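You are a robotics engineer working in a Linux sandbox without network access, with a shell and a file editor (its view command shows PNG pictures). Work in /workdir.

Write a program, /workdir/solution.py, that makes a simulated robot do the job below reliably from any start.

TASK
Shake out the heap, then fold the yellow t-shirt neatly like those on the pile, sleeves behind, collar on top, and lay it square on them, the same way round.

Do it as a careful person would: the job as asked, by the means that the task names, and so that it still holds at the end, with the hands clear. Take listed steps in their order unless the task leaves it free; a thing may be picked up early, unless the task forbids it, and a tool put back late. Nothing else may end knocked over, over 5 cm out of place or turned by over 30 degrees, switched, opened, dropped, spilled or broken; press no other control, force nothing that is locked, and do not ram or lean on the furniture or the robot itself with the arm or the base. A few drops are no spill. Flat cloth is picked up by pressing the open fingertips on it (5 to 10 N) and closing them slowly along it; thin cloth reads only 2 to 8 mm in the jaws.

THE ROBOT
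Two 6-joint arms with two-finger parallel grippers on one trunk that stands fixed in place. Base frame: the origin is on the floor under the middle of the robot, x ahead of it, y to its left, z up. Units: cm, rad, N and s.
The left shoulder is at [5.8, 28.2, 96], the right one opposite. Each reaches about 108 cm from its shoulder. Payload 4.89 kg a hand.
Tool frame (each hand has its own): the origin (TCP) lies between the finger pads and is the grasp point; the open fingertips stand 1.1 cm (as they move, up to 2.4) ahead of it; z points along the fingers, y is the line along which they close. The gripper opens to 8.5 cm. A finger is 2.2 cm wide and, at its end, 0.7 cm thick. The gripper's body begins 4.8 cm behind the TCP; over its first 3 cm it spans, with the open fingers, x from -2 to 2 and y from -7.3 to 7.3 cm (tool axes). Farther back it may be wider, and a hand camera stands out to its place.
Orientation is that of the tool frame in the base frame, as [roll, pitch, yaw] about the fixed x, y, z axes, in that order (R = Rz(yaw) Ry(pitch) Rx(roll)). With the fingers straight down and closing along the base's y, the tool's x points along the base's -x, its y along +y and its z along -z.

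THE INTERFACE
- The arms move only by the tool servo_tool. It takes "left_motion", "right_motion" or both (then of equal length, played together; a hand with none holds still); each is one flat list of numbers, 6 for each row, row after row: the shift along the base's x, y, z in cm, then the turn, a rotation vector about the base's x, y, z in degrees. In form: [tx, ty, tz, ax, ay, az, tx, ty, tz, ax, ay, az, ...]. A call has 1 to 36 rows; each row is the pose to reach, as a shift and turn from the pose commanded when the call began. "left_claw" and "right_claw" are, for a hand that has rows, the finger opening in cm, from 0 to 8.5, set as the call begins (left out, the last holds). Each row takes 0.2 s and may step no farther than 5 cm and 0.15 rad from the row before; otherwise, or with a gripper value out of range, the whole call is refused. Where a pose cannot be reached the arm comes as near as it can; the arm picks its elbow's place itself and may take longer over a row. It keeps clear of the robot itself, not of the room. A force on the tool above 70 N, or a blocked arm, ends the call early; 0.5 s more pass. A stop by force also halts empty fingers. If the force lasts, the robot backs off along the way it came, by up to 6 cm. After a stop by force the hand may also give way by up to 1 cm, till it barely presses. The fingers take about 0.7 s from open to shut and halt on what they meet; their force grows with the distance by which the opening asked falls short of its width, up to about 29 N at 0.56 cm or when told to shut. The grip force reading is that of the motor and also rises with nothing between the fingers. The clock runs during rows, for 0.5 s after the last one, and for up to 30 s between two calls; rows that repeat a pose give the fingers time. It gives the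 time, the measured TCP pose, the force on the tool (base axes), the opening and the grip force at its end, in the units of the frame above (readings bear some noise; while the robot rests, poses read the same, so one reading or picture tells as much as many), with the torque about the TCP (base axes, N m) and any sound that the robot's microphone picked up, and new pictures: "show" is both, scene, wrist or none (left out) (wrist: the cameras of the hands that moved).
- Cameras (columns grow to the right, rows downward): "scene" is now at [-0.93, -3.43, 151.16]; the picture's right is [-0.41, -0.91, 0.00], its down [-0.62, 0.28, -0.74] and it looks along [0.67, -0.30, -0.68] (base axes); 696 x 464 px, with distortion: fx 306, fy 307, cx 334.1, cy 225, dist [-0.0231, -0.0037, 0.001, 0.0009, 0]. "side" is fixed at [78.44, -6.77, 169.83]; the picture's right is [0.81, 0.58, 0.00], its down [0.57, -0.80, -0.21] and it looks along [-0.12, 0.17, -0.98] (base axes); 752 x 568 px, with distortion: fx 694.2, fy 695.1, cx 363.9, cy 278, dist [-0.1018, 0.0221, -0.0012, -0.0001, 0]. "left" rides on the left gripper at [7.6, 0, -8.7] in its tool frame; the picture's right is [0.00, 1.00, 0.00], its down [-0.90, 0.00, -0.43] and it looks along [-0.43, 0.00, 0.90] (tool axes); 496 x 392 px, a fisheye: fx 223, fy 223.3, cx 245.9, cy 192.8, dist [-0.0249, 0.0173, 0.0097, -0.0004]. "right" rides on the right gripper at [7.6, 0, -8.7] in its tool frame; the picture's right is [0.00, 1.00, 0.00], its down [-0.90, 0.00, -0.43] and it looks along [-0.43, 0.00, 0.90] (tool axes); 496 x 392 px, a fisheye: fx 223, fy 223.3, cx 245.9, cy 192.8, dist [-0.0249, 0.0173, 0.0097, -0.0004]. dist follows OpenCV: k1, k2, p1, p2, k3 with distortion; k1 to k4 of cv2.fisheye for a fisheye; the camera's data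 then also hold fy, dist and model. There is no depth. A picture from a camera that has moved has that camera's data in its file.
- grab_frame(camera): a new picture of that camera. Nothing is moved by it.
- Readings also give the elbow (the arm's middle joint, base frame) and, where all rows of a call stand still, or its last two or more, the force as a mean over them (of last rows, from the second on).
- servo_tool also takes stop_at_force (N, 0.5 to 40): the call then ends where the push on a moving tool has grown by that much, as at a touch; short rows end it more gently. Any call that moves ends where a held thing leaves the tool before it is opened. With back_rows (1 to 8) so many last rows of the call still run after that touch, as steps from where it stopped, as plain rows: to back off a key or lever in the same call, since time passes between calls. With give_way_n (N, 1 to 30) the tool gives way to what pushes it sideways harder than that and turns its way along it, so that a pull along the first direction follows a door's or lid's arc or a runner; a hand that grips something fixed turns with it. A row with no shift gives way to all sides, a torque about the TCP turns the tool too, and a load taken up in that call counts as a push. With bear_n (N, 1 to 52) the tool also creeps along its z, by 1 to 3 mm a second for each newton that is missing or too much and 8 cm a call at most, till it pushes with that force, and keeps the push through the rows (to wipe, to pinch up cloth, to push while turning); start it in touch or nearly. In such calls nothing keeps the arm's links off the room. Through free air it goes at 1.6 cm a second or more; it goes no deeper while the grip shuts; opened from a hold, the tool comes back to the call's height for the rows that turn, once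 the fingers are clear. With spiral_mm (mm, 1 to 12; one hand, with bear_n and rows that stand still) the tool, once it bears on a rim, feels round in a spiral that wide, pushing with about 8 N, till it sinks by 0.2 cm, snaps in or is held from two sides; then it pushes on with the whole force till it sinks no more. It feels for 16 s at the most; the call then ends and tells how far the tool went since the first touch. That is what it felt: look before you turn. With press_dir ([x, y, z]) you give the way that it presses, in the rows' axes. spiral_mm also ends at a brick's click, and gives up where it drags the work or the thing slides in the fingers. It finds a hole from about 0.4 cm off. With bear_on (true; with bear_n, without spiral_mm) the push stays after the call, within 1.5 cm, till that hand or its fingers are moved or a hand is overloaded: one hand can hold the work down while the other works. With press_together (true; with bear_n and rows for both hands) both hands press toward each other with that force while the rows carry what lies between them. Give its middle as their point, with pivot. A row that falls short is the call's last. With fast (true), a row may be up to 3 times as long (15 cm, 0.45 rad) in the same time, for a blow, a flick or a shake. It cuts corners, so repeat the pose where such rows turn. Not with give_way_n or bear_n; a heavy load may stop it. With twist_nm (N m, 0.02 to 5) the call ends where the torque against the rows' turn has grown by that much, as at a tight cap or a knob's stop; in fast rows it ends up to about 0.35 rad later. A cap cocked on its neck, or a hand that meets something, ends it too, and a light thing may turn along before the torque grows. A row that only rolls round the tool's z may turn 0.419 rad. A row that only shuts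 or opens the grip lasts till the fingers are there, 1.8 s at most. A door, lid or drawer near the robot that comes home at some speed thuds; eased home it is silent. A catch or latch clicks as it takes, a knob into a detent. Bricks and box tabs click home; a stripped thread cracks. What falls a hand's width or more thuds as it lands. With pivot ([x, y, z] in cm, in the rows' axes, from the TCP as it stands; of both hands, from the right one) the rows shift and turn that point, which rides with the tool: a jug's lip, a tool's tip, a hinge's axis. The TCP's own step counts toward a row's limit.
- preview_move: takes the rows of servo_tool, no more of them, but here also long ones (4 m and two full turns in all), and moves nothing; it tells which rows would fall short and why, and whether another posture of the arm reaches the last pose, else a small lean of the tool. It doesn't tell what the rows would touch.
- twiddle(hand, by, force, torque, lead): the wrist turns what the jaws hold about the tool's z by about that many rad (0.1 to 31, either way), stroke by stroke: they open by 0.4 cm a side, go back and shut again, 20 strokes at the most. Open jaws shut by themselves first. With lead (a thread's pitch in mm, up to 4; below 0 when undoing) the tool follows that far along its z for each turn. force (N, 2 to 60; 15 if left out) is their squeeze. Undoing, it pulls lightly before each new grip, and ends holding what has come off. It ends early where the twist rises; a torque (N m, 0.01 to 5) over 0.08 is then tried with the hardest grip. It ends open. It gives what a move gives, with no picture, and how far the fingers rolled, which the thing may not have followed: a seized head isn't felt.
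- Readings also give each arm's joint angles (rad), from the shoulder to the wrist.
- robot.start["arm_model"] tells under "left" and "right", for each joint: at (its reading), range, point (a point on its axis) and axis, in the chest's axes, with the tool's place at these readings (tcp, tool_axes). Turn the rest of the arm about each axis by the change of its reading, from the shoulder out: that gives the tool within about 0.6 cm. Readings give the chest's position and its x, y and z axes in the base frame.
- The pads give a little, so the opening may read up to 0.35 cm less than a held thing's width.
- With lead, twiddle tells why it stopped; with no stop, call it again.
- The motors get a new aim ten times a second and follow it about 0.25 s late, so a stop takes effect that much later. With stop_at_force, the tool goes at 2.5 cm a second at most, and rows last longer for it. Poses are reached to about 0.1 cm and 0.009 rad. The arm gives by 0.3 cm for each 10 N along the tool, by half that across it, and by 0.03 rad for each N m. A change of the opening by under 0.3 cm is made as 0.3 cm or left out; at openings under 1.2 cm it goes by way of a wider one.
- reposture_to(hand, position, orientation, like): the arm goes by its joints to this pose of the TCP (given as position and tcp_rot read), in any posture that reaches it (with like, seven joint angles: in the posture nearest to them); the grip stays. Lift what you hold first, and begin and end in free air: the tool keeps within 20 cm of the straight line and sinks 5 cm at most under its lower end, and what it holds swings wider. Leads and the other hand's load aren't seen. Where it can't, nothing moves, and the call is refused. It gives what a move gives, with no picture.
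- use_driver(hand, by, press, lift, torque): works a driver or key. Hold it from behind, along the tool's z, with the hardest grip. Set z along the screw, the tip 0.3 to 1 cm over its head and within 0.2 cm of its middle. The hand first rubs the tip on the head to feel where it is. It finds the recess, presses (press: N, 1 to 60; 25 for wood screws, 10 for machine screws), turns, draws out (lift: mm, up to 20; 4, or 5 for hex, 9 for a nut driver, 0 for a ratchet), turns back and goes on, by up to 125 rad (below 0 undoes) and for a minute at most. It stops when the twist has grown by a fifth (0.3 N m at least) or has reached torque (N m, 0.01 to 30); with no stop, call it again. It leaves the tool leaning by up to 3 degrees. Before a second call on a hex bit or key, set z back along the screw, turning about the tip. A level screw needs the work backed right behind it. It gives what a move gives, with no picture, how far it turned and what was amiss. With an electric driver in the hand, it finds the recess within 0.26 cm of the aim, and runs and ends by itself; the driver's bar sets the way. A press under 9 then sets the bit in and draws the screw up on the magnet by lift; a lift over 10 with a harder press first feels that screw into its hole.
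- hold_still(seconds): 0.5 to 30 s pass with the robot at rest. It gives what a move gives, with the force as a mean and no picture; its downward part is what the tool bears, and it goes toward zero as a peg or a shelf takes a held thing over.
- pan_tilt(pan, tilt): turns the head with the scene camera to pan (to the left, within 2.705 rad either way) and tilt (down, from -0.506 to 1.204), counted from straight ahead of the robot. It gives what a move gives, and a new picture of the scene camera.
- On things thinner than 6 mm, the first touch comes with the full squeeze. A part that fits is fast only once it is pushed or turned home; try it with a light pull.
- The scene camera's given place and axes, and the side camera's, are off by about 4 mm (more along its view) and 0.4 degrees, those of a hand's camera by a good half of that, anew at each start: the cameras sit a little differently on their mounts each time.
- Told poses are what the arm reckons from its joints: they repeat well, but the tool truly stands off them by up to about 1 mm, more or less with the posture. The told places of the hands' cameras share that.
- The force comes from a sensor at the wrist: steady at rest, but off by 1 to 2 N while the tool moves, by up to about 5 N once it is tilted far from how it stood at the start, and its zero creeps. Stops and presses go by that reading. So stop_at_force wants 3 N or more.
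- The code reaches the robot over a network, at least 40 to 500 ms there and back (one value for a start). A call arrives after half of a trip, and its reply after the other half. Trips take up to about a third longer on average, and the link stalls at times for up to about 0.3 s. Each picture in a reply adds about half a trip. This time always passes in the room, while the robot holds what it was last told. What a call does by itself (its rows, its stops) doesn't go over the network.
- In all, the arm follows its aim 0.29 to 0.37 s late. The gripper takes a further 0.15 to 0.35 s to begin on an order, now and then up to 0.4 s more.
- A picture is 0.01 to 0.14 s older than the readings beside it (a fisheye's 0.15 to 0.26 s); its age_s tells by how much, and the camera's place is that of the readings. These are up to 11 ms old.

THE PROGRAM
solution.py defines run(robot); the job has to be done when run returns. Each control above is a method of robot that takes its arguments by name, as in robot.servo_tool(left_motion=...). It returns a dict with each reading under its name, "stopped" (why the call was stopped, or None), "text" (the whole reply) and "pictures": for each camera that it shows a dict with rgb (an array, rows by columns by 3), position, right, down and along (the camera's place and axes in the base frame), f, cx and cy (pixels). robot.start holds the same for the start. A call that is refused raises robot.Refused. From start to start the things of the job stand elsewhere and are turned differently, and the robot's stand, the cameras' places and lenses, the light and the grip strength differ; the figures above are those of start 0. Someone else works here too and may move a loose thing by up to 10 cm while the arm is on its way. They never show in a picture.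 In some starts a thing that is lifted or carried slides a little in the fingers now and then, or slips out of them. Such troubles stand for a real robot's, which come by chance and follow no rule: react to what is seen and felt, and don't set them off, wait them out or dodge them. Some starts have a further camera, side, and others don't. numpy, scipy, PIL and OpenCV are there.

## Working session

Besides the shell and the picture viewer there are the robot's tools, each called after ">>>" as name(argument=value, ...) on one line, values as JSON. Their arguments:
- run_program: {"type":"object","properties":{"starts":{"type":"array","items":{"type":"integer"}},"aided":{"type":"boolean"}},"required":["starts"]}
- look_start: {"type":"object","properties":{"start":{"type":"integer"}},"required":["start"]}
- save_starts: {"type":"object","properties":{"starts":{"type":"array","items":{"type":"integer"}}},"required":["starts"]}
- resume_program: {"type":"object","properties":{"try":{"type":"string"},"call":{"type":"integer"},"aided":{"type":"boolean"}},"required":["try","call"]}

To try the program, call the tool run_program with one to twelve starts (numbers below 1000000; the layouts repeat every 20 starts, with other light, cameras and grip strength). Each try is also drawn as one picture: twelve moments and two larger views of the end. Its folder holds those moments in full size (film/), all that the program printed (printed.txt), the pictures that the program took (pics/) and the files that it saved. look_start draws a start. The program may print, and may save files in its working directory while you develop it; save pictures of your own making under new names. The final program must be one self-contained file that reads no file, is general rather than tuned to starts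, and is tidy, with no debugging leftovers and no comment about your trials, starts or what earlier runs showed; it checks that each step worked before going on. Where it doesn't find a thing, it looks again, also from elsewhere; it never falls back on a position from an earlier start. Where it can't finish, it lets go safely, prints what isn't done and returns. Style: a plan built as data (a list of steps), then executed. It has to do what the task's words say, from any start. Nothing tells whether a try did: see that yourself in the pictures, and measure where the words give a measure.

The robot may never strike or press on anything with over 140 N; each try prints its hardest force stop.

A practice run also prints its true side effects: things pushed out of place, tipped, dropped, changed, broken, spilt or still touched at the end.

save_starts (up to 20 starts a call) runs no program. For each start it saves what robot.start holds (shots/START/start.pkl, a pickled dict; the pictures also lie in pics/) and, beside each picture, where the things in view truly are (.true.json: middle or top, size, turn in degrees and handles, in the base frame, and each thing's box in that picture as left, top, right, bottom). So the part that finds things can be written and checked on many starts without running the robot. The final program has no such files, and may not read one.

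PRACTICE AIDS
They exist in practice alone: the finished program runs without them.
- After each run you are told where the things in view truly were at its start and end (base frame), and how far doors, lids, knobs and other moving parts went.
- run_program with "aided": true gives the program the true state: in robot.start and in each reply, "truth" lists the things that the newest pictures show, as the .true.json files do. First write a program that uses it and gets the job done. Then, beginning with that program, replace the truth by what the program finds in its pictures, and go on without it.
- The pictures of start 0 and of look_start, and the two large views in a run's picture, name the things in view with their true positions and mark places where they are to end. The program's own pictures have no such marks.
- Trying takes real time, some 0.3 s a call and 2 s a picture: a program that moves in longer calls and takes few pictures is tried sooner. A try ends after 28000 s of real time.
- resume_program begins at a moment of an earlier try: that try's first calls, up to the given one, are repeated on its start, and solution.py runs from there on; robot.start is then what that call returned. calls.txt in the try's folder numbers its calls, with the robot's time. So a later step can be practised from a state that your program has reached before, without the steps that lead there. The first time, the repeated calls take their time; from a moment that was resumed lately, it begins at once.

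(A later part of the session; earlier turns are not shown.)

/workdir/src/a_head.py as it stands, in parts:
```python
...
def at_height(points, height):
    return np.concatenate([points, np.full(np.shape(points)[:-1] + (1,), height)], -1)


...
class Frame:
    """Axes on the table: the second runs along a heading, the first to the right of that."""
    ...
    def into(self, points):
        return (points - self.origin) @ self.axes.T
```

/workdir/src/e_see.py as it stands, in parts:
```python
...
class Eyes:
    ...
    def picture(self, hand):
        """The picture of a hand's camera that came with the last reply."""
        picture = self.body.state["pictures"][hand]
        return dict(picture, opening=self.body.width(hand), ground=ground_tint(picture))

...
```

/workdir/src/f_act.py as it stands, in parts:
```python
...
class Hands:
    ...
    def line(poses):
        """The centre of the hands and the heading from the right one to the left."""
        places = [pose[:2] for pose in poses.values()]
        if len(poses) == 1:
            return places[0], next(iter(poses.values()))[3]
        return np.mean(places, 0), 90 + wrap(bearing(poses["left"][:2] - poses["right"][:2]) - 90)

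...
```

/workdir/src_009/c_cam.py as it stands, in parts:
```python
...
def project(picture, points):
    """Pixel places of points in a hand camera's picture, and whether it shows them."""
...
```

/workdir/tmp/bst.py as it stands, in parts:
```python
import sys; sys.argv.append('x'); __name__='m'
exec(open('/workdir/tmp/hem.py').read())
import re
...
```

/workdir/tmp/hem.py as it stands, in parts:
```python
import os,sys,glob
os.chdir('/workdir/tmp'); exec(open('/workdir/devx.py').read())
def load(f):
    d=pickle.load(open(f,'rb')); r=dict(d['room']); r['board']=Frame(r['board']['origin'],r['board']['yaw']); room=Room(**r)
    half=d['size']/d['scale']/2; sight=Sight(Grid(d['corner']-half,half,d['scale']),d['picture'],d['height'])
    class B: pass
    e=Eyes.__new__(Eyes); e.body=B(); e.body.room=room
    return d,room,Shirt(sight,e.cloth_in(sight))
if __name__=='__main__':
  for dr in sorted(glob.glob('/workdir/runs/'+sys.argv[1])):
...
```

View /workdir/tmp/o.png

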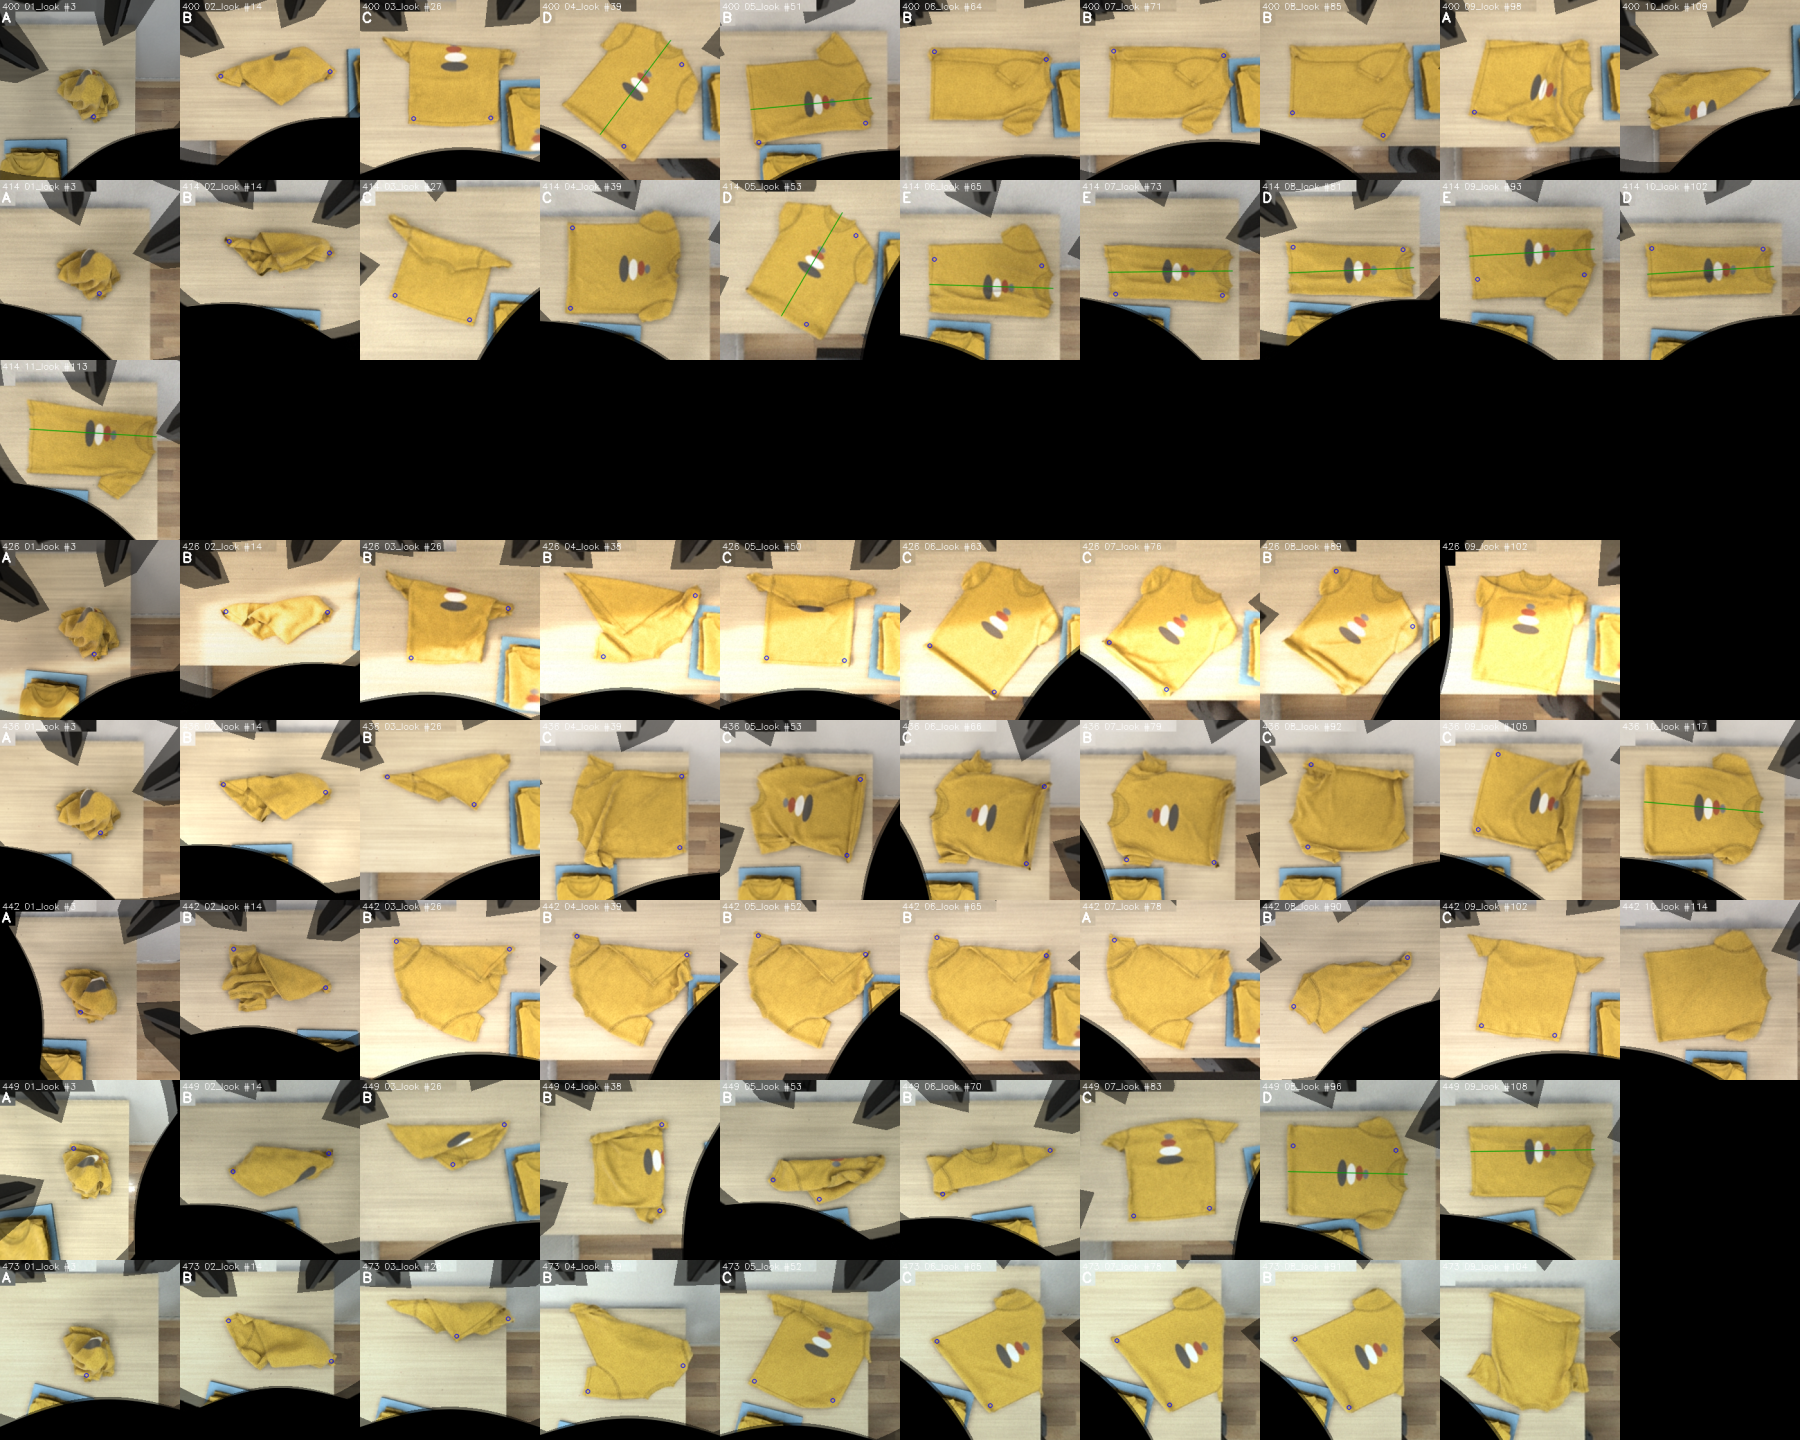

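View /workdir/tmp/o2.png

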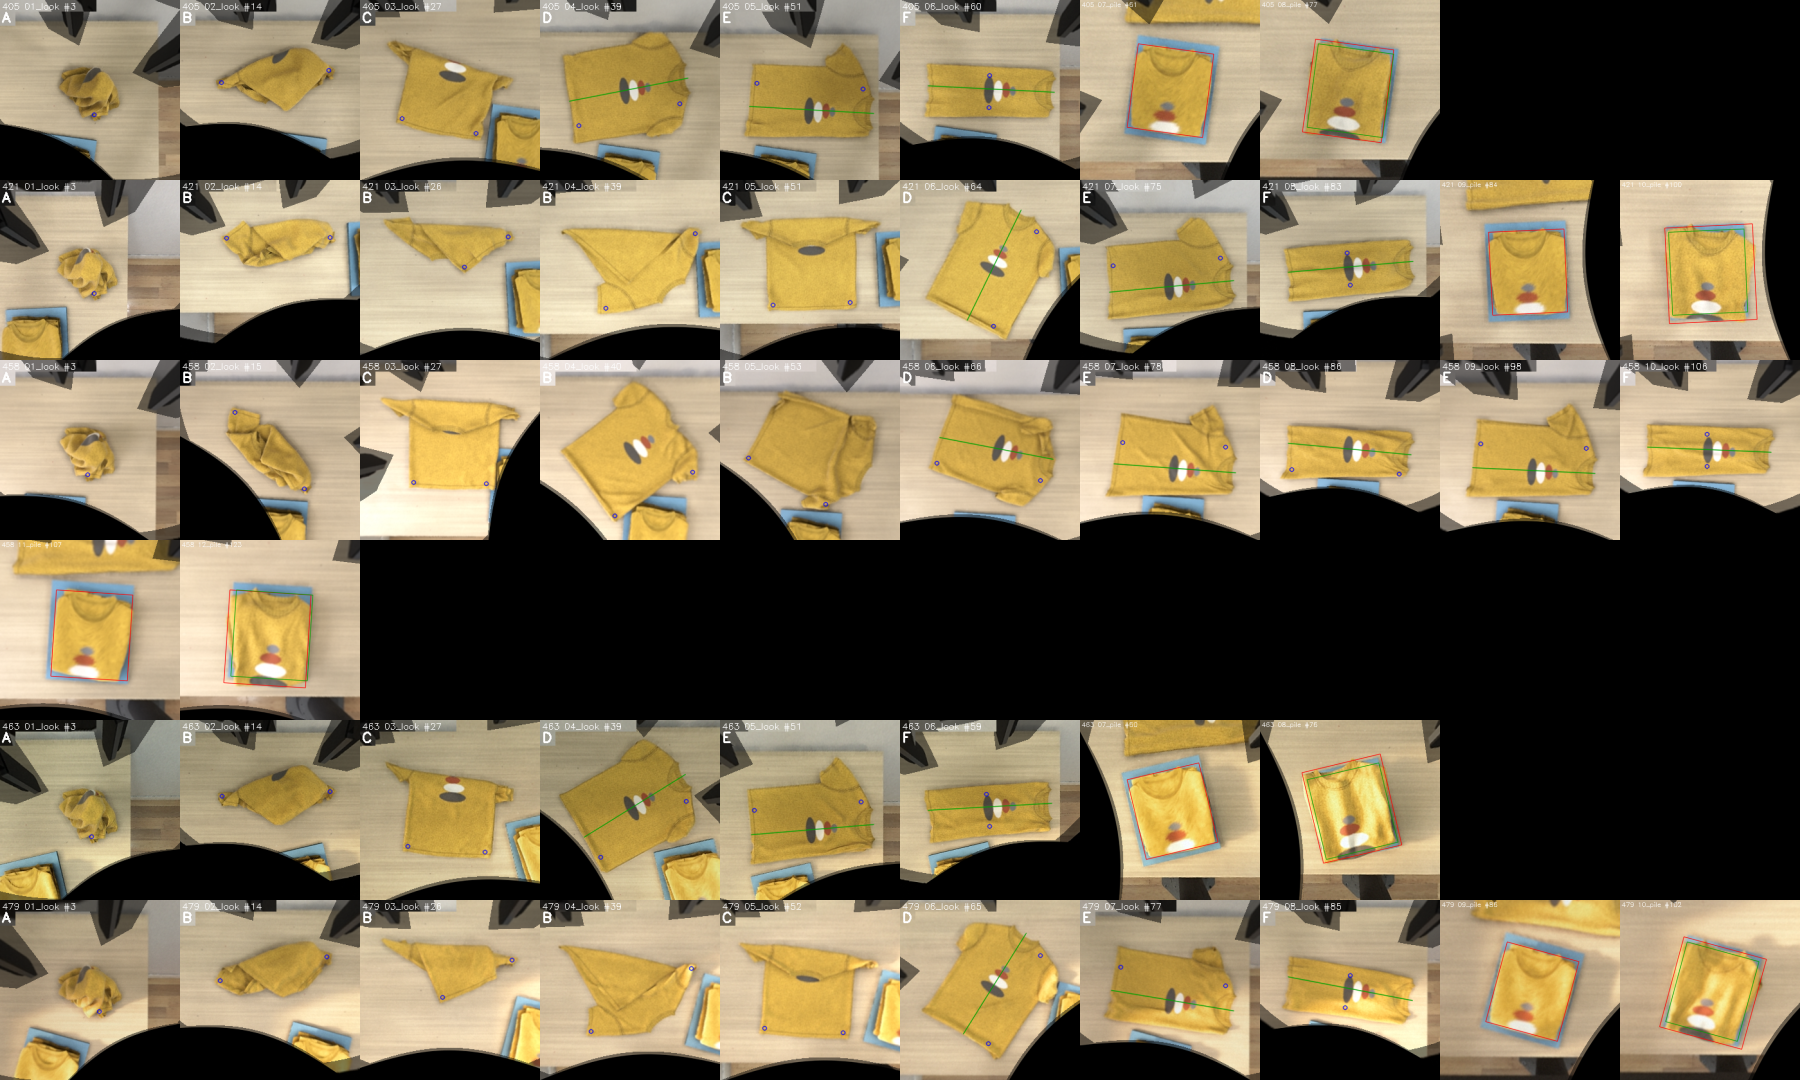

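```bash
cd /workdir; for s in 405 421 458 463 479; do echo "=== $s"; grep -E "^END" runs/015_start$s/log.txt | cut -c1-1500; done; ls runs/015_start405 runs/015_start405/film; python3 tmp/hem.py '015_*' 2>&1 | cut -c1-250
```

```text
=== 405
END t 238.3 [{'name': 'yellow t-shirt', 'centre': [41.6, 19.3, 80.1], 'corners': [[30.2, 10.2, 81.6], [52.0, 8.1, 80.9], [55.0, 27.0, 80.4], [32.1, 29.7, 80.5]], 'top_z': 83.0, 'own_corners': [[52.6, 29.4, 75.7], [50.4, 10.3, 80.4], [45.2, 20.4, 79.7], [45.8, 15.2, 80.8]], 'lies_open': 0.29, 'neck': [54.1, 16.9, 79.1]}, {'name': 'folded yellow t-shirt', 'centre': [42.8, 18.3, 77.9], 'size': [21.5, 24.4, 2.1], 'yaw': -97.0, 'tilt': 0, 'foot_top_z': [76.9, 78.9]}, {'name': 'folded yellow t-shirt', 'centre': [43.7, 18.0, 75.8], 'size': [21.5, 24.4, 2.1], 'yaw': -99.0, 'tilt': 0, 'foot_top_z': [74.6, 77.0]}, {'name': 'shirt board', 'centre': [43.4, 18.5, 74.4], 'size': [24.0, 29.0, 0.8], 'yaw': -98.0, 'tilt': 0, 'foot_top_z': [74.0, 74.8]}]
=== 421
END t 322.8 [{'name': 'yellow t-shirt', 'centre': [46.9, 10.5, 80.3], 'corners': [[35.8, 1.3, 82.6], [57.0, -0.6, 79.1], [58.7, 20.7, 82.2], [36.7, 20.4, 80.7]], 'top_z': 82.8, 'own_corners': [[58.0, 20.0, 79.9], [57.1, 0.4, 79.3], [50.1, 10.5, 80.2], [53.1, 9.5, 79.7]], 'lies_open': 0.29, 'neck': [59.4, 9.8, 79.1]}, {'name': 'folded yellow t-shirt', 'centre': [48.2, 10.5, 77.9], 'size': [21.5, 24.4, 2.1], 'yaw': -86.0, 'tilt': 0, 'foot_top_z': [76.9, 78.9]}, {'name': 'folded yellow t-shirt', 'centre': [49.4, 11.2, 75.8], 'size': [21.5, 24.4, 2.1], 'yaw': -89.0, 'tilt': 0, 'foot_top_z': [74.6, 77.0]}, {'name': 'shirt board', 'centre': [48.8, 10.8, 74.4], 'size': [24.0, 29.0, 0.8], 'yaw': -87.0, 'tilt': 0, 'foot_top_z': [74.0, 74.8]}]
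=== 458
END t 378.8 [{'name': 'yellow t-shirt', 'centre': [43.5, 36.4, 80.3], 'corners': [[33.8, 26.3, 80.5], [53.4, 25.2, 80.3], [55.8, 46.4, 80.7], [32.9, 45.1, 80.7]], 'top_z': 82.5, 'own_corners': [[53.3, 42.4, 80.0], [52.7, 28.7, 80.0], [47.0, 37.8, 79.6], [51.0, 34.3, 79.7]], 'lies_open': 0.29, 'neck': [56.4, 34.6, 79.1]}, {'name': 'folded yellow t-shirt', 'centre': [45.6, 35.8, 77.9], 'size': [21.5, 24.4, 2.1], 'yaw': -99.0, 'tilt': 0, 'foot_top_z': [76.9, 78.9]}, {'name': 'folded yellow t-shirt', 'centre': [46.8, 35.0, 75.8], 'size': [21.5, 24.4, 2.1], 'yaw': -101.0, 'tilt': 0, 'foot_top_z': [74.6, 77.0]}, {'name': 'shirt board', 'centre': [46.9, 35.9, 74.4], 'size': [24.0, 29.0, 0.8], 'yaw': -93.0, 'tilt': 0, 'foot_top_z': [74.0, 74.8]}]
=== 463
END t 225.7 [{'name': 'yellow t-shirt', 'centre': [46.5, 12.5, 80.4], 'corners': [[33.3, 19.2, 80.7], [39.0, 0.2, 80.9], [59.1, 3.0, 80.0], [56.5, 25.3, 80.7]], 'top_z': 83.4, 'own_corners': [[54.1, 20.0, 79.6], [56.6, 7.4, 80.5], [54.0, 11.6, 79.7], [52.0, 16.5, 79.4]], 'lies_open': 0.3, 'neck': [58.9, 16.9, 78.0]}, {'name': 'folded yellow t-shirt', 'centre': [47.0, 11.9, 77.9], 'size': [21.5, 24.4, 2.1], 'yaw': -76.0, 'tilt': 0, 'foot_top_z': [76.9, 78.9]}, {'name': 'folded yellow t-shirt', 'centre': [48.0, 13.2, 75.8], 'size': [21.5, 24.4, 2.1], 'yaw': -78.0, 'tilt': 0, 'foot_top_z': [74.6, 77.0]}, {'name': 'shirt board', 'centre': [47.4, 12.3, 74.4], 'size': [24.0, 29.0, 0.8], 'yaw': -77.0, 'tilt': 0, 'foot_top_z': [74.0, 74.8]}]
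=== 479
END t 318.6 [{'name': 'yellow t-shirt', 'centre': [40.0, 8.2, 80.3], 'corners': [[28.0, 2.2, 82.1], [45.2, -6.4, 77.4], [54.0, 15.9, 80.7], [32.1, 19.9, 80.4]], 'top_z': 82.6, 'own_corners': [[52.1, 13.1, 79.8], [45.3, -5.5, 78.0], [43.3, 7.0, 80.0], [44.5, 4.4, 80.2]], 'lies_open': 0.3, 'neck': [52.7, 4.9, 79.1]}, {'name': 'folded yellow t-shirt', 'centre': [41.2, 8.0, 77.9], 'size': [21.5, 24.4, 2.1], 'yaw': -104.0, 'tilt': 0, 'foot_top_z': [76.9, 78.9]}, {'name': 'folded yellow t-shirt', 'centre': [42.2, 7.8, 75.8], 'size': [21.5, 24.4, 2.1], 'yaw': -106.0, 'tilt': 0, 'foot_top_z': [74.6, 77.0]}, {'name': 'shirt board', 'centre': [41.8, 8.1, 74.4], 'size': [24.0, 29.0, 0.8], 'yaw': -105.0, 'tilt': 0, 'foot_top_z': [74.0, 74.8]}]
runs/015_start405:
01_look.pkl
01_look.png
02_look.pkl
02_look.png
03_look.pkl
03_look.png
04_look.pkl
04_look.png
05_look.pkl
05_look.png
06_look.pkl
06_look.png
07_pile.pkl
07_pile.png
08_pile.pkl
08_pile.png
calls.txt
core.py
film
film.png
log.txt
pics
printed.txt
solution.py

runs/015_start405/film:
00_0s.png
01_22s.png
02_37s.png
03_58s.png
04_77s.png
05_91s.png
06_115s.png
07_133s.png
08_159s.png
09_189s.png
10_212s.png
11_239s.png
400 03 C A1100 sk0.25  
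400 04 D A1593 sk0.16 pr size 46.0 [16.  20.3] b4.6 [17.  20.1] b1.8 [[-19.7, 0.4, 0.2], [14.6, -0.3, 0.3], [17.4, 31.3, 0.6], [-17.3, 33.7, 0.6]]
400 05 B A1413 sk1.22 pr size 47.6 [12.8 10.4] b1.6 [14.7 24.4] b5.5 [[-17.9, -0.6, 0.2], [14.2, 1.5, 1.0], [-0.3, 36.1, 0.7], [-25.6, 35.2, 0.7]]
400 06 B A1308 sk1.55  
400 07 B A1302 sk1.50  
400 08 B A1361 sk1.20  
400 09 A A1453 sk1.16 pr 
405 03 C A972 sk0.53  
405 04 D A1602 sk0.21 pr size 47.2 [16.1 19.2] b3.3 [17.1 19.6] b1.7 [[-18.1, 1.4, 0.2], [15.7, -1.3, 0.5], [17.4, 31.5, 0.7], [-17.1, 33.4, 0.7]]
405 05 E A1353 sk1.46 pr size 48.6 [11.4  8.9] b0.3 [14.8 23.6] b5.6 [[-16.9, 0.4, 0.2], [6.2, -0.4, 0.4], [-4.7, 35.6, 0.8], [-25.2, 35.4, 1.0]]
405 06 F A930 sk1.86 pr size 49.2 [11.6  9.2] b0.3 [8.6 8.8] b0.2 [[-2.0, 0.0, 0.2], [6.8, 0.1, 0.4], [-4.7, 35.9, 0.1], [1.1, 36.3, 0.9]]
414 03 C A1079 sk0.32  
414 04 C A1547 sk0.23 pr 
414 05 D A1600 sk0.22 pr size 46.8 [17.4 19.9] b4.2 [15.6 20.1] b3.6 [[-17.4, 2.8, 0.2], [16.9, 0.4, -0.2], [17.4, 31.3, 0.8], [-16.1, 35.9, 0.1]]
414 06 E A1349 sk1.50 pr size 48.2 [10.5 11.1] b0.3 [14.  23.5] b6.6 [[-16.1, -0.9, 0.2], [4.9, 2.7, 1.2], [-0.6, 37.5, 0.7], [-23.5, 35.2, 0.1]]
414 07 E A956 sk1.96 pr size 48.4 [ 9.5 12. ] b0.3 [10.6  8.1] b0.3 [[-5.6, -0.8, 0.2], [4.0, 2.7, 0.9], [-0.4, 37.9, 0.7], [-0.6, 34.6, 0.5]]
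414 08 D A930 sk1.94 pr size 48.7 [ 7.7 11.3] b0.3 [11.8  7.8] b0.3 [[-7.3, -0.8, 0.2], [1.9, 2.1, 0.9], [-0.9, 39.6, 0.9], [-0.5, 34.7, 0.1]]
414 09 E A1316 sk1.43 pr size 48.7 [14.8 22.8] b5.1 [11.2  7.7] b0.4 [[-6.7, -1.4, 0.3], [16.8, 0.6, 1.2], [23.5, 36.3, 0.9], [6.6, 34.9, 0.1]]
414 10 D A912 sk1.82 pr size 49.3 [ 8.7 10. ] b0.3 [11.6  7.2] b0.5 [[-7.2, -0.8, 0.3], [2.3, 1.1, 0.5], [-2.1, 37.2, 1.4], [7.6, 35.5, 0.2]]
414 11 - A1317 sk1.45 pr size 49.4 [15.  22.7] b5.0 [11.   7.2] b0.4 [[-6.3, -1.1, 0.2], [16.7, 0.6, 1.1], [23.1, 35.8, 0.9], [8.2, 35.6, 0.1]]
421 04 B A1126 sk1.27  
421 05 C A1305 sk0.27  
421 06 D A1632 sk0.12 pr size 47.8 [16.1 19.4] b4.2 [17.4 19.7] b1.4 [[-18.6, 0.2, 0.8], [15.0, -0.1, 0.6], [16.8, 30.9, 0.7], [-14.9, 38.2, 0.1]]
421 07 E A1391 sk1.47 pr size 48.9 [10.4  9.8] b0.3 [15.9 24.1] b6.2 [[-17.5, 0.1, 1.1], [5.0, -0.8, 0.6], [-3.3, 34.1, 0.9], [-24.8, 35.9, 0.3]]
421 08 F A958 sk1.82 pr size 49.1 [11.3 10.2] b0.4 [9.3 8.9] b0.4 [[-3.5, -0.1, 0.2], [6.0, -0.1, 0.6], [-2.8, 34.2, 0.8], [0.6, 36.9, 0.6]]
426 03 B A939 sk1.26  
426 04 B A1128 sk1.43  
426 05 C A1255 sk0.35  
426 06 C A1590 sk0.20  
426 07 C A1517 sk0.51  
426 08 B A1507 sk0.43  
426 09 - A1586 sk0.23  
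436 04 C A1483 sk0.65  
436 05 C A1333 sk1.04 pr 
436 06 C A1422 sk0.55 pr 
436 07 B A1535 sk0.31 pr 
436 08 C A1398 sk0.88  
436 09 C A1406 sk0.41 pr 
436 10 - A1592 sk0.28 pr size 46.6 [19.5 19.3] b1.8 [13.2 21.2] b6.7 [[-12.8, 0.5, 0.2], [19.0, 1.7, 0.4], [19.6, 33.7, 0.8], [-16.8, 32.2, 0.3]]
442 03 B A1240 sk0.74  
442 04 B A1307 sk1.18  
442 05 B A1338 sk1.19  
442 06 B A1362 sk1.39  
442 07 A A1393 sk1.38  
442 09 C A1313 sk0.52  
442 10 - A1613 sk0.17  
449 07 C A1372 sk0.45 pr 
449 08 D A1632 sk0.25 pr size 46.6 [16.1 20.8] b3.6 [17.  20.8] b3.3 [[-18.4, 0.5, 0.2], [14.9, -1.0, 0.2], [17.6, 32.1, 0.5], [-19.0, 33.0, 0.1]]
449 09 - A1333 sk1.48 pr size 48.4 [15.6 23.9] b5.9 [9.7 9. ] b0.3 [[-4.1, -0.9, 0.2], [16.7, -0.7, 1.3], [23.8, 35.5, 0.1], [6.5, 37.0, 0.7]]
458 03 C A1222 sk0.73  
458 04 B A1508 sk0.55 pr 
458 05 B A1478 sk0.76  
458 06 D A1386 sk1.17 pr size 45.1 [12.4 21.2] b3.7 [18.1 13.7] b0.8 [[-14.1, 1.8, 0.8], [11.6, -2.2, 0.2], [14.4, 34.2, 0.8], [-13.3, 36.3, 1.3]]
458 07 E A1360 sk1.09 pr size 47.6 [12.   8.2] b0.4 [18.  21.9] b7.1 [[-19.5, 1.2, 0.5], [10.2, -2.0, 0.3], [-4.5, 32.4, 1.1], [-25.2, 36.7, 1.6]]
458 08 D A891 sk1.89 pr size 48.4 [13.5  7.9] b0.4 [6.9 8.8] b0.5 [[1.5, 1.1, 0.2], [11.5, -1.2, 0.2], [-3.1, 32.8, 1.3], [-7.6, 39.7, 0.1]]
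458 09 E A1357 sk1.34 pr size 48.0 [10.9  8. ] b0.4 [16.6 23.8] b4.3 [[-18.1, 0.7, 0.7], [8.2, -2.0, 0.8], [-6.1, 32.8, 0.8], [-26.2, 36.8, 1.6]]
458 10 F A886 sk1.86 pr size 48.2 [11.4  7.7] b0.3 [8.8 9.1] b0.3 [[-2.4, 0.4, 0.2], [8.9, -1.3, 0.8], [-6.5, 34.2, 0.3], [-0.9, 37.7, 0.8]]
463 03 C A1062 sk0.38  
463 04 D A1602 sk0.15 pr size 46.5 [15.8 19.7] b4.0 [17.6 19.8] b1.3 [[-19.0, 0.7, 0.3], [14.5, -0.6, 0.2], [17.6, 31.1, 0.5], [-16.9, 34.5, 0.3]]
463 05 E A1379 sk1.38 pr size 48.1 [11.   9.4] b0.3 [15.7 24.2] b5.6 [[-18.2, 0.0, 0.8], [6.0, -0.5, 0.7], [-1.3, 35.5, 1.0], [-26.4, 36.2, 1.0]]
463 06 F A919 sk1.88 pr size 48.2 [12.   9.9] b0.5 [7.9 8.8] b0.3 [[-0.9, -0.1, 0.2], [7.4, 0.6, 0.7], [-2.3, 36.3, 0.5], [-5.9, 36.4, 0.2]]
473 04 B A1095 sk1.44  
473 05 C A1385 sk0.86 pr 
473 06 C A1286 sk0.66 pr 
473 07 C A1311 sk0.76 pr 
473 08 B A1294 sk0.64 pr 
473 09 - A1450 sk0.57  
479 04 B A1097 sk1.36  
479 05 C A1251 sk0.19  
479 06 D A1618 sk0.29 pr size 46.3 [15.9 20.8] b3.4 [16.7 20.3] b3.5 [[-19.1, -0.5, 0.3], [15.4, -0.8, 0.8], [18.0, 31.9, 0.8], [-17.7, 32.4, 0.1]]
479 07 E A1324 sk1.44 pr size 48.3 [10.9  9.6] b0.3 [16.1 20.7] b6.3 [[-17.9, -0.0, 0.4], [5.2, 1.7, 0.6], [-3.6, 35.6, 0.6], [-23.4, 36.9, 0.4]]
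479 08 F A937 sk1.89 pr size 49.2 [12.4  9.6] b0.3 [8.1 8.8] b0.3 [[-1.5, -0.0, 0.2], [6.8, 2.7, 0.6], [-3.2, 36.1, 0.5], [0.9, 37.5, 0.5]]
```

```bash
cd /workdir; cat > tmp/ov.py <<'EOF'
import os,sys,glob
exec(open('/workdir/tmp/hem.py').read().split("if __name__")[0])
def rect(sh,fr,W=6):
    u,v=np.meshgrid(np.arange(-28,28,1/W),np.arange(53,-5,-1/W)); P=fr.out(np.stack([u,v],-1))
    px,seen=project(sh.sight.picture,at_height(P,sh.sight.height)); px=px.astype(np.float32)
    return cv2.remap(sh.sight.picture['rgb'],px[...,0],px[...,1],cv2.INTER_CUBIC)[...,::-1].copy(),lambda p:tuple(int(round(x*8)) for x in ((fr.into(np.asarray(p)[:2])[0]+28)*W,(53-fr.into(np.asarray(p)[:2])[1])*W))
if __name__=='__main__':
  ims=[]
  for a in sys.argv[3:]:
    r,ns=a.split(':'); pre,k=r.split('_')
    for q in ns.split(','):
        f=f'/workdir/runs/{pre}_start{k}/{int(q):02d}_look.pkl'; d,room,s=load(f); T=[t for t in d['truth'] or [] if t['name']=='yellow t-shirt']
        fr=s.front or s.skirt or Frame(s.centre,0); im,px=rect(s,fr)
        if s.front: cv2.line(im,px(s.front.out([0,0])),px(s.front.out([0,s.size])),(0,160,0),1,cv2.LINE_AA,3)
        if s.skirt: cv2.polylines(im,[np.array([px(p) for p in s.skirt.out([(-17.6,20),(-17.6,0),(0,0),(0,47),(0,0),(17.6,0),(17.6,20)])])],False,(255,0,0),1,cv2.LINE_AA,3)
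        if s.print is not None: cv2.circle(im,px(s.print),16,(0,0,0),1,cv2.LINE_AA,3)
        for t in T:
            for p in t['own_corners']+[t['neck']]: cv2.circle(im,px(p),16,(0,0,255),1,cv2.LINE_AA,3)
        cv2.putText(im,f'{k} {q} {s.size:.1f}',(3,14),0,.5,(255,255,255),1); ims.append(im)
  n=int(sys.argv[2])
  while len(ims)%n: ims.append(ims[0]*0)
  cv2.imwrite('/workdir/'+sys.argv[1],np.vstack([np.hstack(ims[i:i+n]) for i in range(0,len(ims),n)]))
EOF
python3 tmp/ov.py tmp/o.png 5 015_405:4 015_421:6 015_463:4 015_479:6 015_449:8  015_405:5 015_421:7 015_463:5 015_479:7 015_449:9 015_405:6 015_421:8 015_463:6 015_479:8 015_400:4
```

```text
(no output)
```

View /workdir/tmp/o.png

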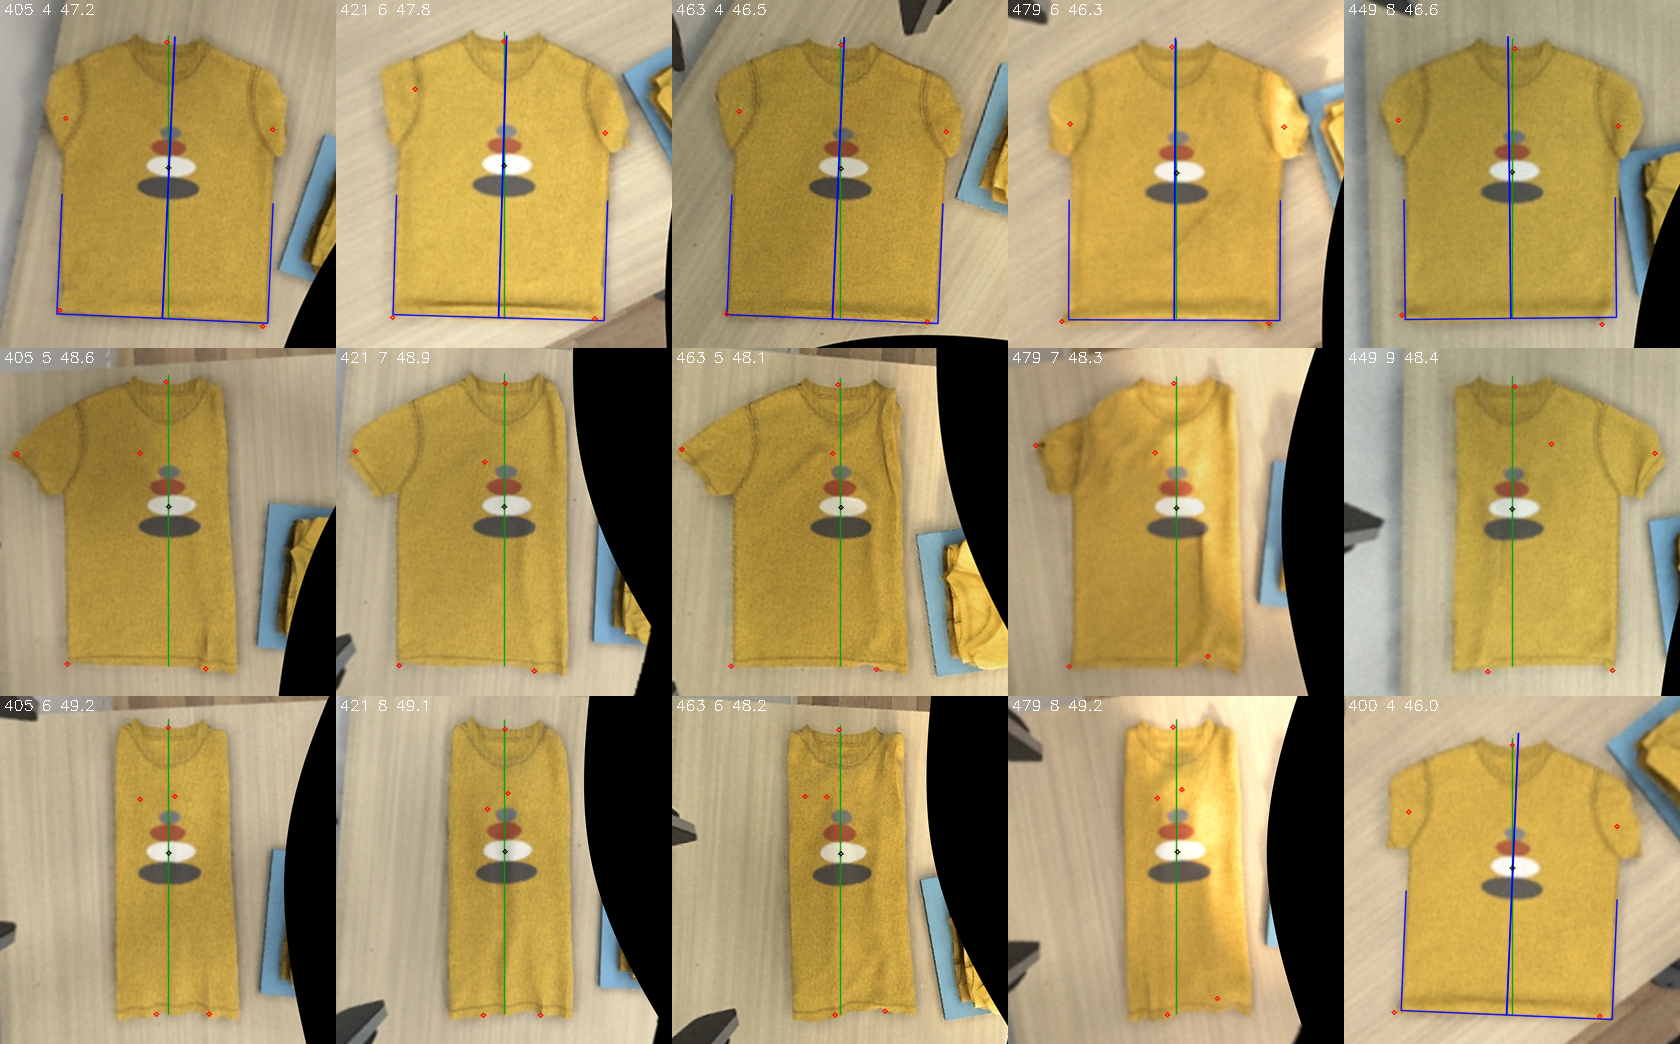

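```bash
cd /workdir; cat > tmp/pv.py <<'EOF'
import os,sys,glob
os.chdir('/workdir/tmp'); exec(open('/workdir/devx.py').read())
ims=[]
for a in sys.argv[3:]:
    pre,k=a.split('_')
    for f in sorted(glob.glob(f'/workdir/runs/{pre}_start{k}/*_pile.pkl'))[-2:]:
        d=pickle.load(open(f,'rb')); r=d['room']; fr=Frame(r['board']['origin'],r['board']['yaw']); W=11
        u,v=np.meshgrid(np.arange(-16,16,1/W),np.arange(18,-18,-1/W)); P=fr.out(np.stack([u,v],-1))
        px,seen=project(d['picture'],at_height(P,d['height'])); px=px.astype(np.float32)
        im=cv2.remap(d['picture']['rgb'],px[...,0],px[...,1],cv2.INTER_CUBIC)[...,::-1].copy()
        q=lambda p:tuple(int(round(x*8)) for x in ((fr.into(np.asarray(p)[:2])[0]+16)*W,(18-fr.into(np.asarray(p)[:2])[1])*W))
        for t in d['truth'] or []:
            if t['name']=='folded yellow t-shirt' and t['centre'][2]>77:
                cv2.polylines(im,[np.array([q(p) for p in Frame(t['centre'][:2],t['yaw']+90).out(box(t['size'][:2]))])],True,(0,0,255),1,cv2.LINE_AA,3)
            if t['name']=='yellow t-shirt':
                for p in t['own_corners']+[t['neck']]: cv2.circle(im,q(p),16,(0,0,255),1,cv2.LINE_AA,3)
                for p in t['corners']: cv2.circle(im,q(p),16,(255,0,0),1,cv2.LINE_AA,3)
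        cv2.putText(im,f"{k} h{d['height']:.1f} eye {np.round(fr.into(np.array(d['picture']['position'][:2])))} {d['picture']['position'][2]:.0f}",(3,14),0,.5,(255,255,255),1); ims.append(im)
n=int(sys.argv[2])
while len(ims)%n: ims.append(ims[0]*0)
cv2.imwrite('/workdir/'+sys.argv[1],np.vstack([np.hstack(ims[i:i+n]) for i in range(0,len(ims),n)]))
EOF
python3 tmp/pv.py tmp/o.png 4 015_405 015_421 015_463 015_479
```

```text
(no output)
```

View /workdir/tmp/o.png

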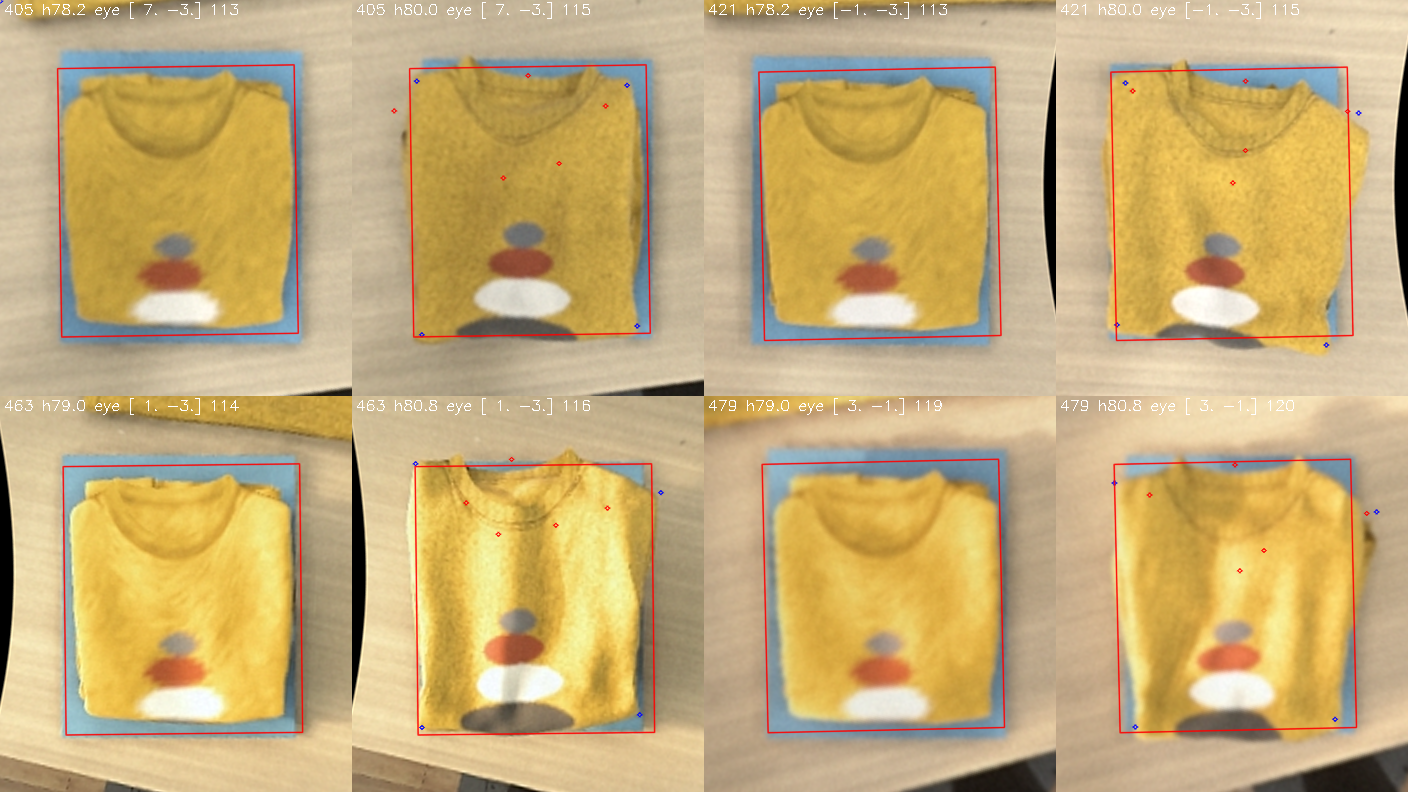

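```bash
cd /workdir; ls runs/01[0-4]_*/ | head -80; grep -n "" runs/015_start405/log.txt | sed -n '/STEP F/,$p' | cut -c1-330
```

```text
runs/010_start284/:
calls.txt
core.py
film
film.png
log.txt
pics
printed.txt
s01.png
s02.png
s03.png
s04.png
s05.png
solution.py
top1.pkl
top1.png

runs/011_start284/:
calls.txt
core.py
film
film.png
log.txt
pics
printed.txt
s01.png
s02.png
s03.png
solution.py

runs/012_start284/:
calls.txt
core.py
film
film.png
log.txt
pics
printed.txt
s01.png
s02.png
s03.png
solution.py
top1.pkl
top1.png

runs/013_start284/:
calls.txt
core.py
film
film.png
log.txt
pics
printed.txt
s01.png
s02.png
s03.png
s04.png
solution.py
top1.pkl
top1.png

runs/014_start284/:
calls.txt
core.py
film
film.png
log.txt
pics
printed.txt
s01.png
s02.png
s03.png
s04.png
solution.py
top1.pkl
top1.png
91:STEP F pts [[78.9, 7.5], [66.3, 7.8]] marks [[-6.3, 0.0], [6.3, 0.0]] pinch {'left': [79.0, 7.0, 77.0, -174.0, -10.0, -1.0], 'right': [66.0, 8.0, 77.0, -1.0, 15.0, -0.0]} centre [34. 19.] angle 82 side -1.0 span 12.6
92:#62 servo 31 {'left_claw': 5.0, 'show': 'wrist'} c1.3 w1959 t200.9  |l [79.1, 7.5, 85.6] (-173, -9, -1) F[0.3, 0.4, -0.5] w5.0 |r [65.9, 7.8, 85.6] (-1, 15, 0) F[-0.1, -0.2, -0.4] w5.04
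93:      own [[76.7, 31.2, 74.2], [67.9, 31.6, 74.4], [77.6, -4.7, 74.1], [71.8, -4.9, 74.9]] neck [72.3, -16.4, 74.2] open 0.51 top 76.3
94:#63 servo 3 {} c0.0 w1966 t202.6  |l [79.2, 7.5, 76.7] (-173, -9, -1) F[0.4, 0.6, -0.1] w5.04 |r [65.9, 7.8, 76.8] (-1, 15, 0) F[0.0, -0.8, 1.7] w5.04
95:#64 servo 2 {'bear_n': 6.5} c0.0 w1983 t203.8  |l [79.2, 7.5, 76.6] (-173, -9, 0) F[-1.6, 0.8, 8.0] w5.08 |r [65.9, 7.8, 76.7] (-1, 15, 0) F[-0.5, -1.4, 5.3] w5.04
96:#65 servo 6 {'bear_n': 6.5, 'left_claw': 0.0} c0.0 w2066 t208.1  |l [79.2, 7.2, 76.9] (-173, -9, 0) F[-0.1, 2.4, 6.7] w0.36 |r [65.9, 7.6, 77.0] (-1, 15, 0) F[0.1, 1.7, 6.7] w0.68
97:#66 servo 2 {} c0.0 w2091 t209.3  |l [79.1, 7.4, 79.2] (-174, -10, -1) F[0.0, 0.3, -0.7] w0.36 |r [65.9, 7.6, 79.3] (-1, 15, 0) F[-0.1, -0.5, -0.8] w0.65
98:#67 servo 1 {'left_claw': 4.5} c0.0 w2111 t210.9  |l [79.1, 7.4, 79.2] (-174, -10, -1) F[-0.3, 0.2, -0.5] w4.54 |r [65.9, 7.6, 79.3] (-1, 15, 0) F[0.1, -0.7, -0.5] w4.57
99:#68 servo 1 {} c0.0 w2120 t212.0  |l [79.3, 7.5, 76.7] (-173, -10, -1) F[-0.7, -0.3, 1.6] w4.54 |r [65.9, 7.9, 76.8] (-1, 15, 0) F[-0.2, -1.7, 3.3] w4.57
100:#69 servo 2 {'bear_n': 4.5} c0.0 w2138 t213.2  |l [79.3, 7.5, 76.7] (-173, -10, -1) F[-1.0, 0.0, 3.8] w4.54 |r [65.9, 7.9, 76.8] (-1, 15, 0) F[-0.2, -1.9, 3.5] w4.57
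101:#70 servo 6 {'bear_n': 4.5, 'left_claw': 0.0} c0.0 w2207 t217.3  |l [79.3, 7.3, 77.0] (-173, -9, -1) F[-0.1, 2.0, 4.9] w0.68 |r [65.9, 7.6, 77.1] (-1, 14, 0) F[-0.3, 0.6, 3.4] w0.72
102:#71 servo 1 {} c0.0 w2229 t218.3  |l [79.2, 7.4, 78.0] (-173, -10, 0) F[0.0, -0.2, -1.5] w0.68 |r [65.9, 7.7, 78.0] (-1, 14, 0) F[0.1, -0.4, -0.3] w0.72
103:#72 servo 26 {} c0.2 w2356 t224.6  |l [59.8, 22.6, 106.5] (-91, 0, 0) F[0.1, 0.0, -0.3] w0.68 |r [58.0, 9.5, 106.6] (81, 8, 8) F[-0.3, 0.5, -0.9] w0.68
104:#73 servo 4 {} c0.2 w2388 t226.4  |l [59.8, 22.2, 105.6] (-90, 5, -2) F[-1.1, 0.7, -0.1] w0.68 |r [58.0, 9.8, 105.6] (82, -2, 11) F[-0.2, 0.2, 0.1] w0.68
105:#74 servo 17 {} c0.0 w2469 t230.8  |l [35.0, 25.8, 83.4] (-90, 0, 0) F[-0.3, 0.4, 0.2] w0.68 |r [33.3, 13.2, 83.5] (82, 7, 16) F[0.1, -0.1, 0.2] w0.72
106:#75 servo 1 {'left_claw': 5.0} c0.0 w2498 t232.6  |l [35.0, 25.8, 83.4] (-90, 0, 0) F[-0.7, 0.5, 0.2] w5.08 |r [33.3, 13.2, 83.5] (82, 7, 16) F[-0.2, 0.0, 0.3] w5.0
107:#76 servo 2 {} c0.0 w2514 t233.8  |l [35.0, 25.8, 92.4] (-90, 0, 0) F[-0.1, -0.2, 0.0] w5.08 |r [33.3, 13.2, 92.4] (82, 7, 16) F[-0.6, -0.3, 0.1] w5.0
108:#77 servo 18 {'left_claw': 8.5, 'show': 'wrist'} c0.0 w2525 t238.3  |l [48.6, 71.8, 108.0] (34, 0, 0) F[-0.3, 0.4, 0.1] w8.53 |r [43.0, 18.4, 105.9] (58, 0, 0) F[-0.4, 0.0, 0.1] w8.5
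109:      own [[52.6, 29.4, 75.7], [50.4, 10.3, 80.4], [45.2, 20.4, 79.7], [45.8, 15.2, 80.8]] neck [54.1, 16.9, 79.1] open 0.29 top 83.0
110:PILE 1.2 low [-11.  -12.8] high [10.1 12.2] fill 0.97 mark [-1.  -8.9] board [43.  18.4] -7.9 [23.6 28.6] top 78.8 73.8
111:LIES True
112:RESULT True
113:END t 238.3 [{'name': 'yellow t-shirt', 'centre': [41.6, 19.3, 80.1], 'corners': [[30.2, 10.2, 81.6], [52.0, 8.1, 80.9], [55.0, 27.0, 80.4], [32.1, 29.7, 80.5]], 'top_z': 83.0, 'own_corners': [[52.6, 29.4, 75.7], [50.4, 10.3, 80.4], [45.2, 20.4, 79.7], [45.8, 15.2, 80.8]], 'lies_open': 0.29, 'neck': [54.1, 16.9, 79.1]}, {'na
```

```bash
cd /workdir; python3 -c "
import cv2,numpy as np
ims=[cv2.imread(f'runs/{r}_start284/s0{k}.png') for r,k in (('013',3),('014',3),('013',4),('014',4))]
ims=[cv2.resize(i[60:400,100:600],None,fx=1.7,fy=1.7,interpolation=cv2.INTER_CUBIC) for i in ims]
cv2.imwrite('tmp/o.png',np.vstack([np.hstack(ims[:2]),np.hstack(ims[2:])]))"
```

```text
(no output)
```

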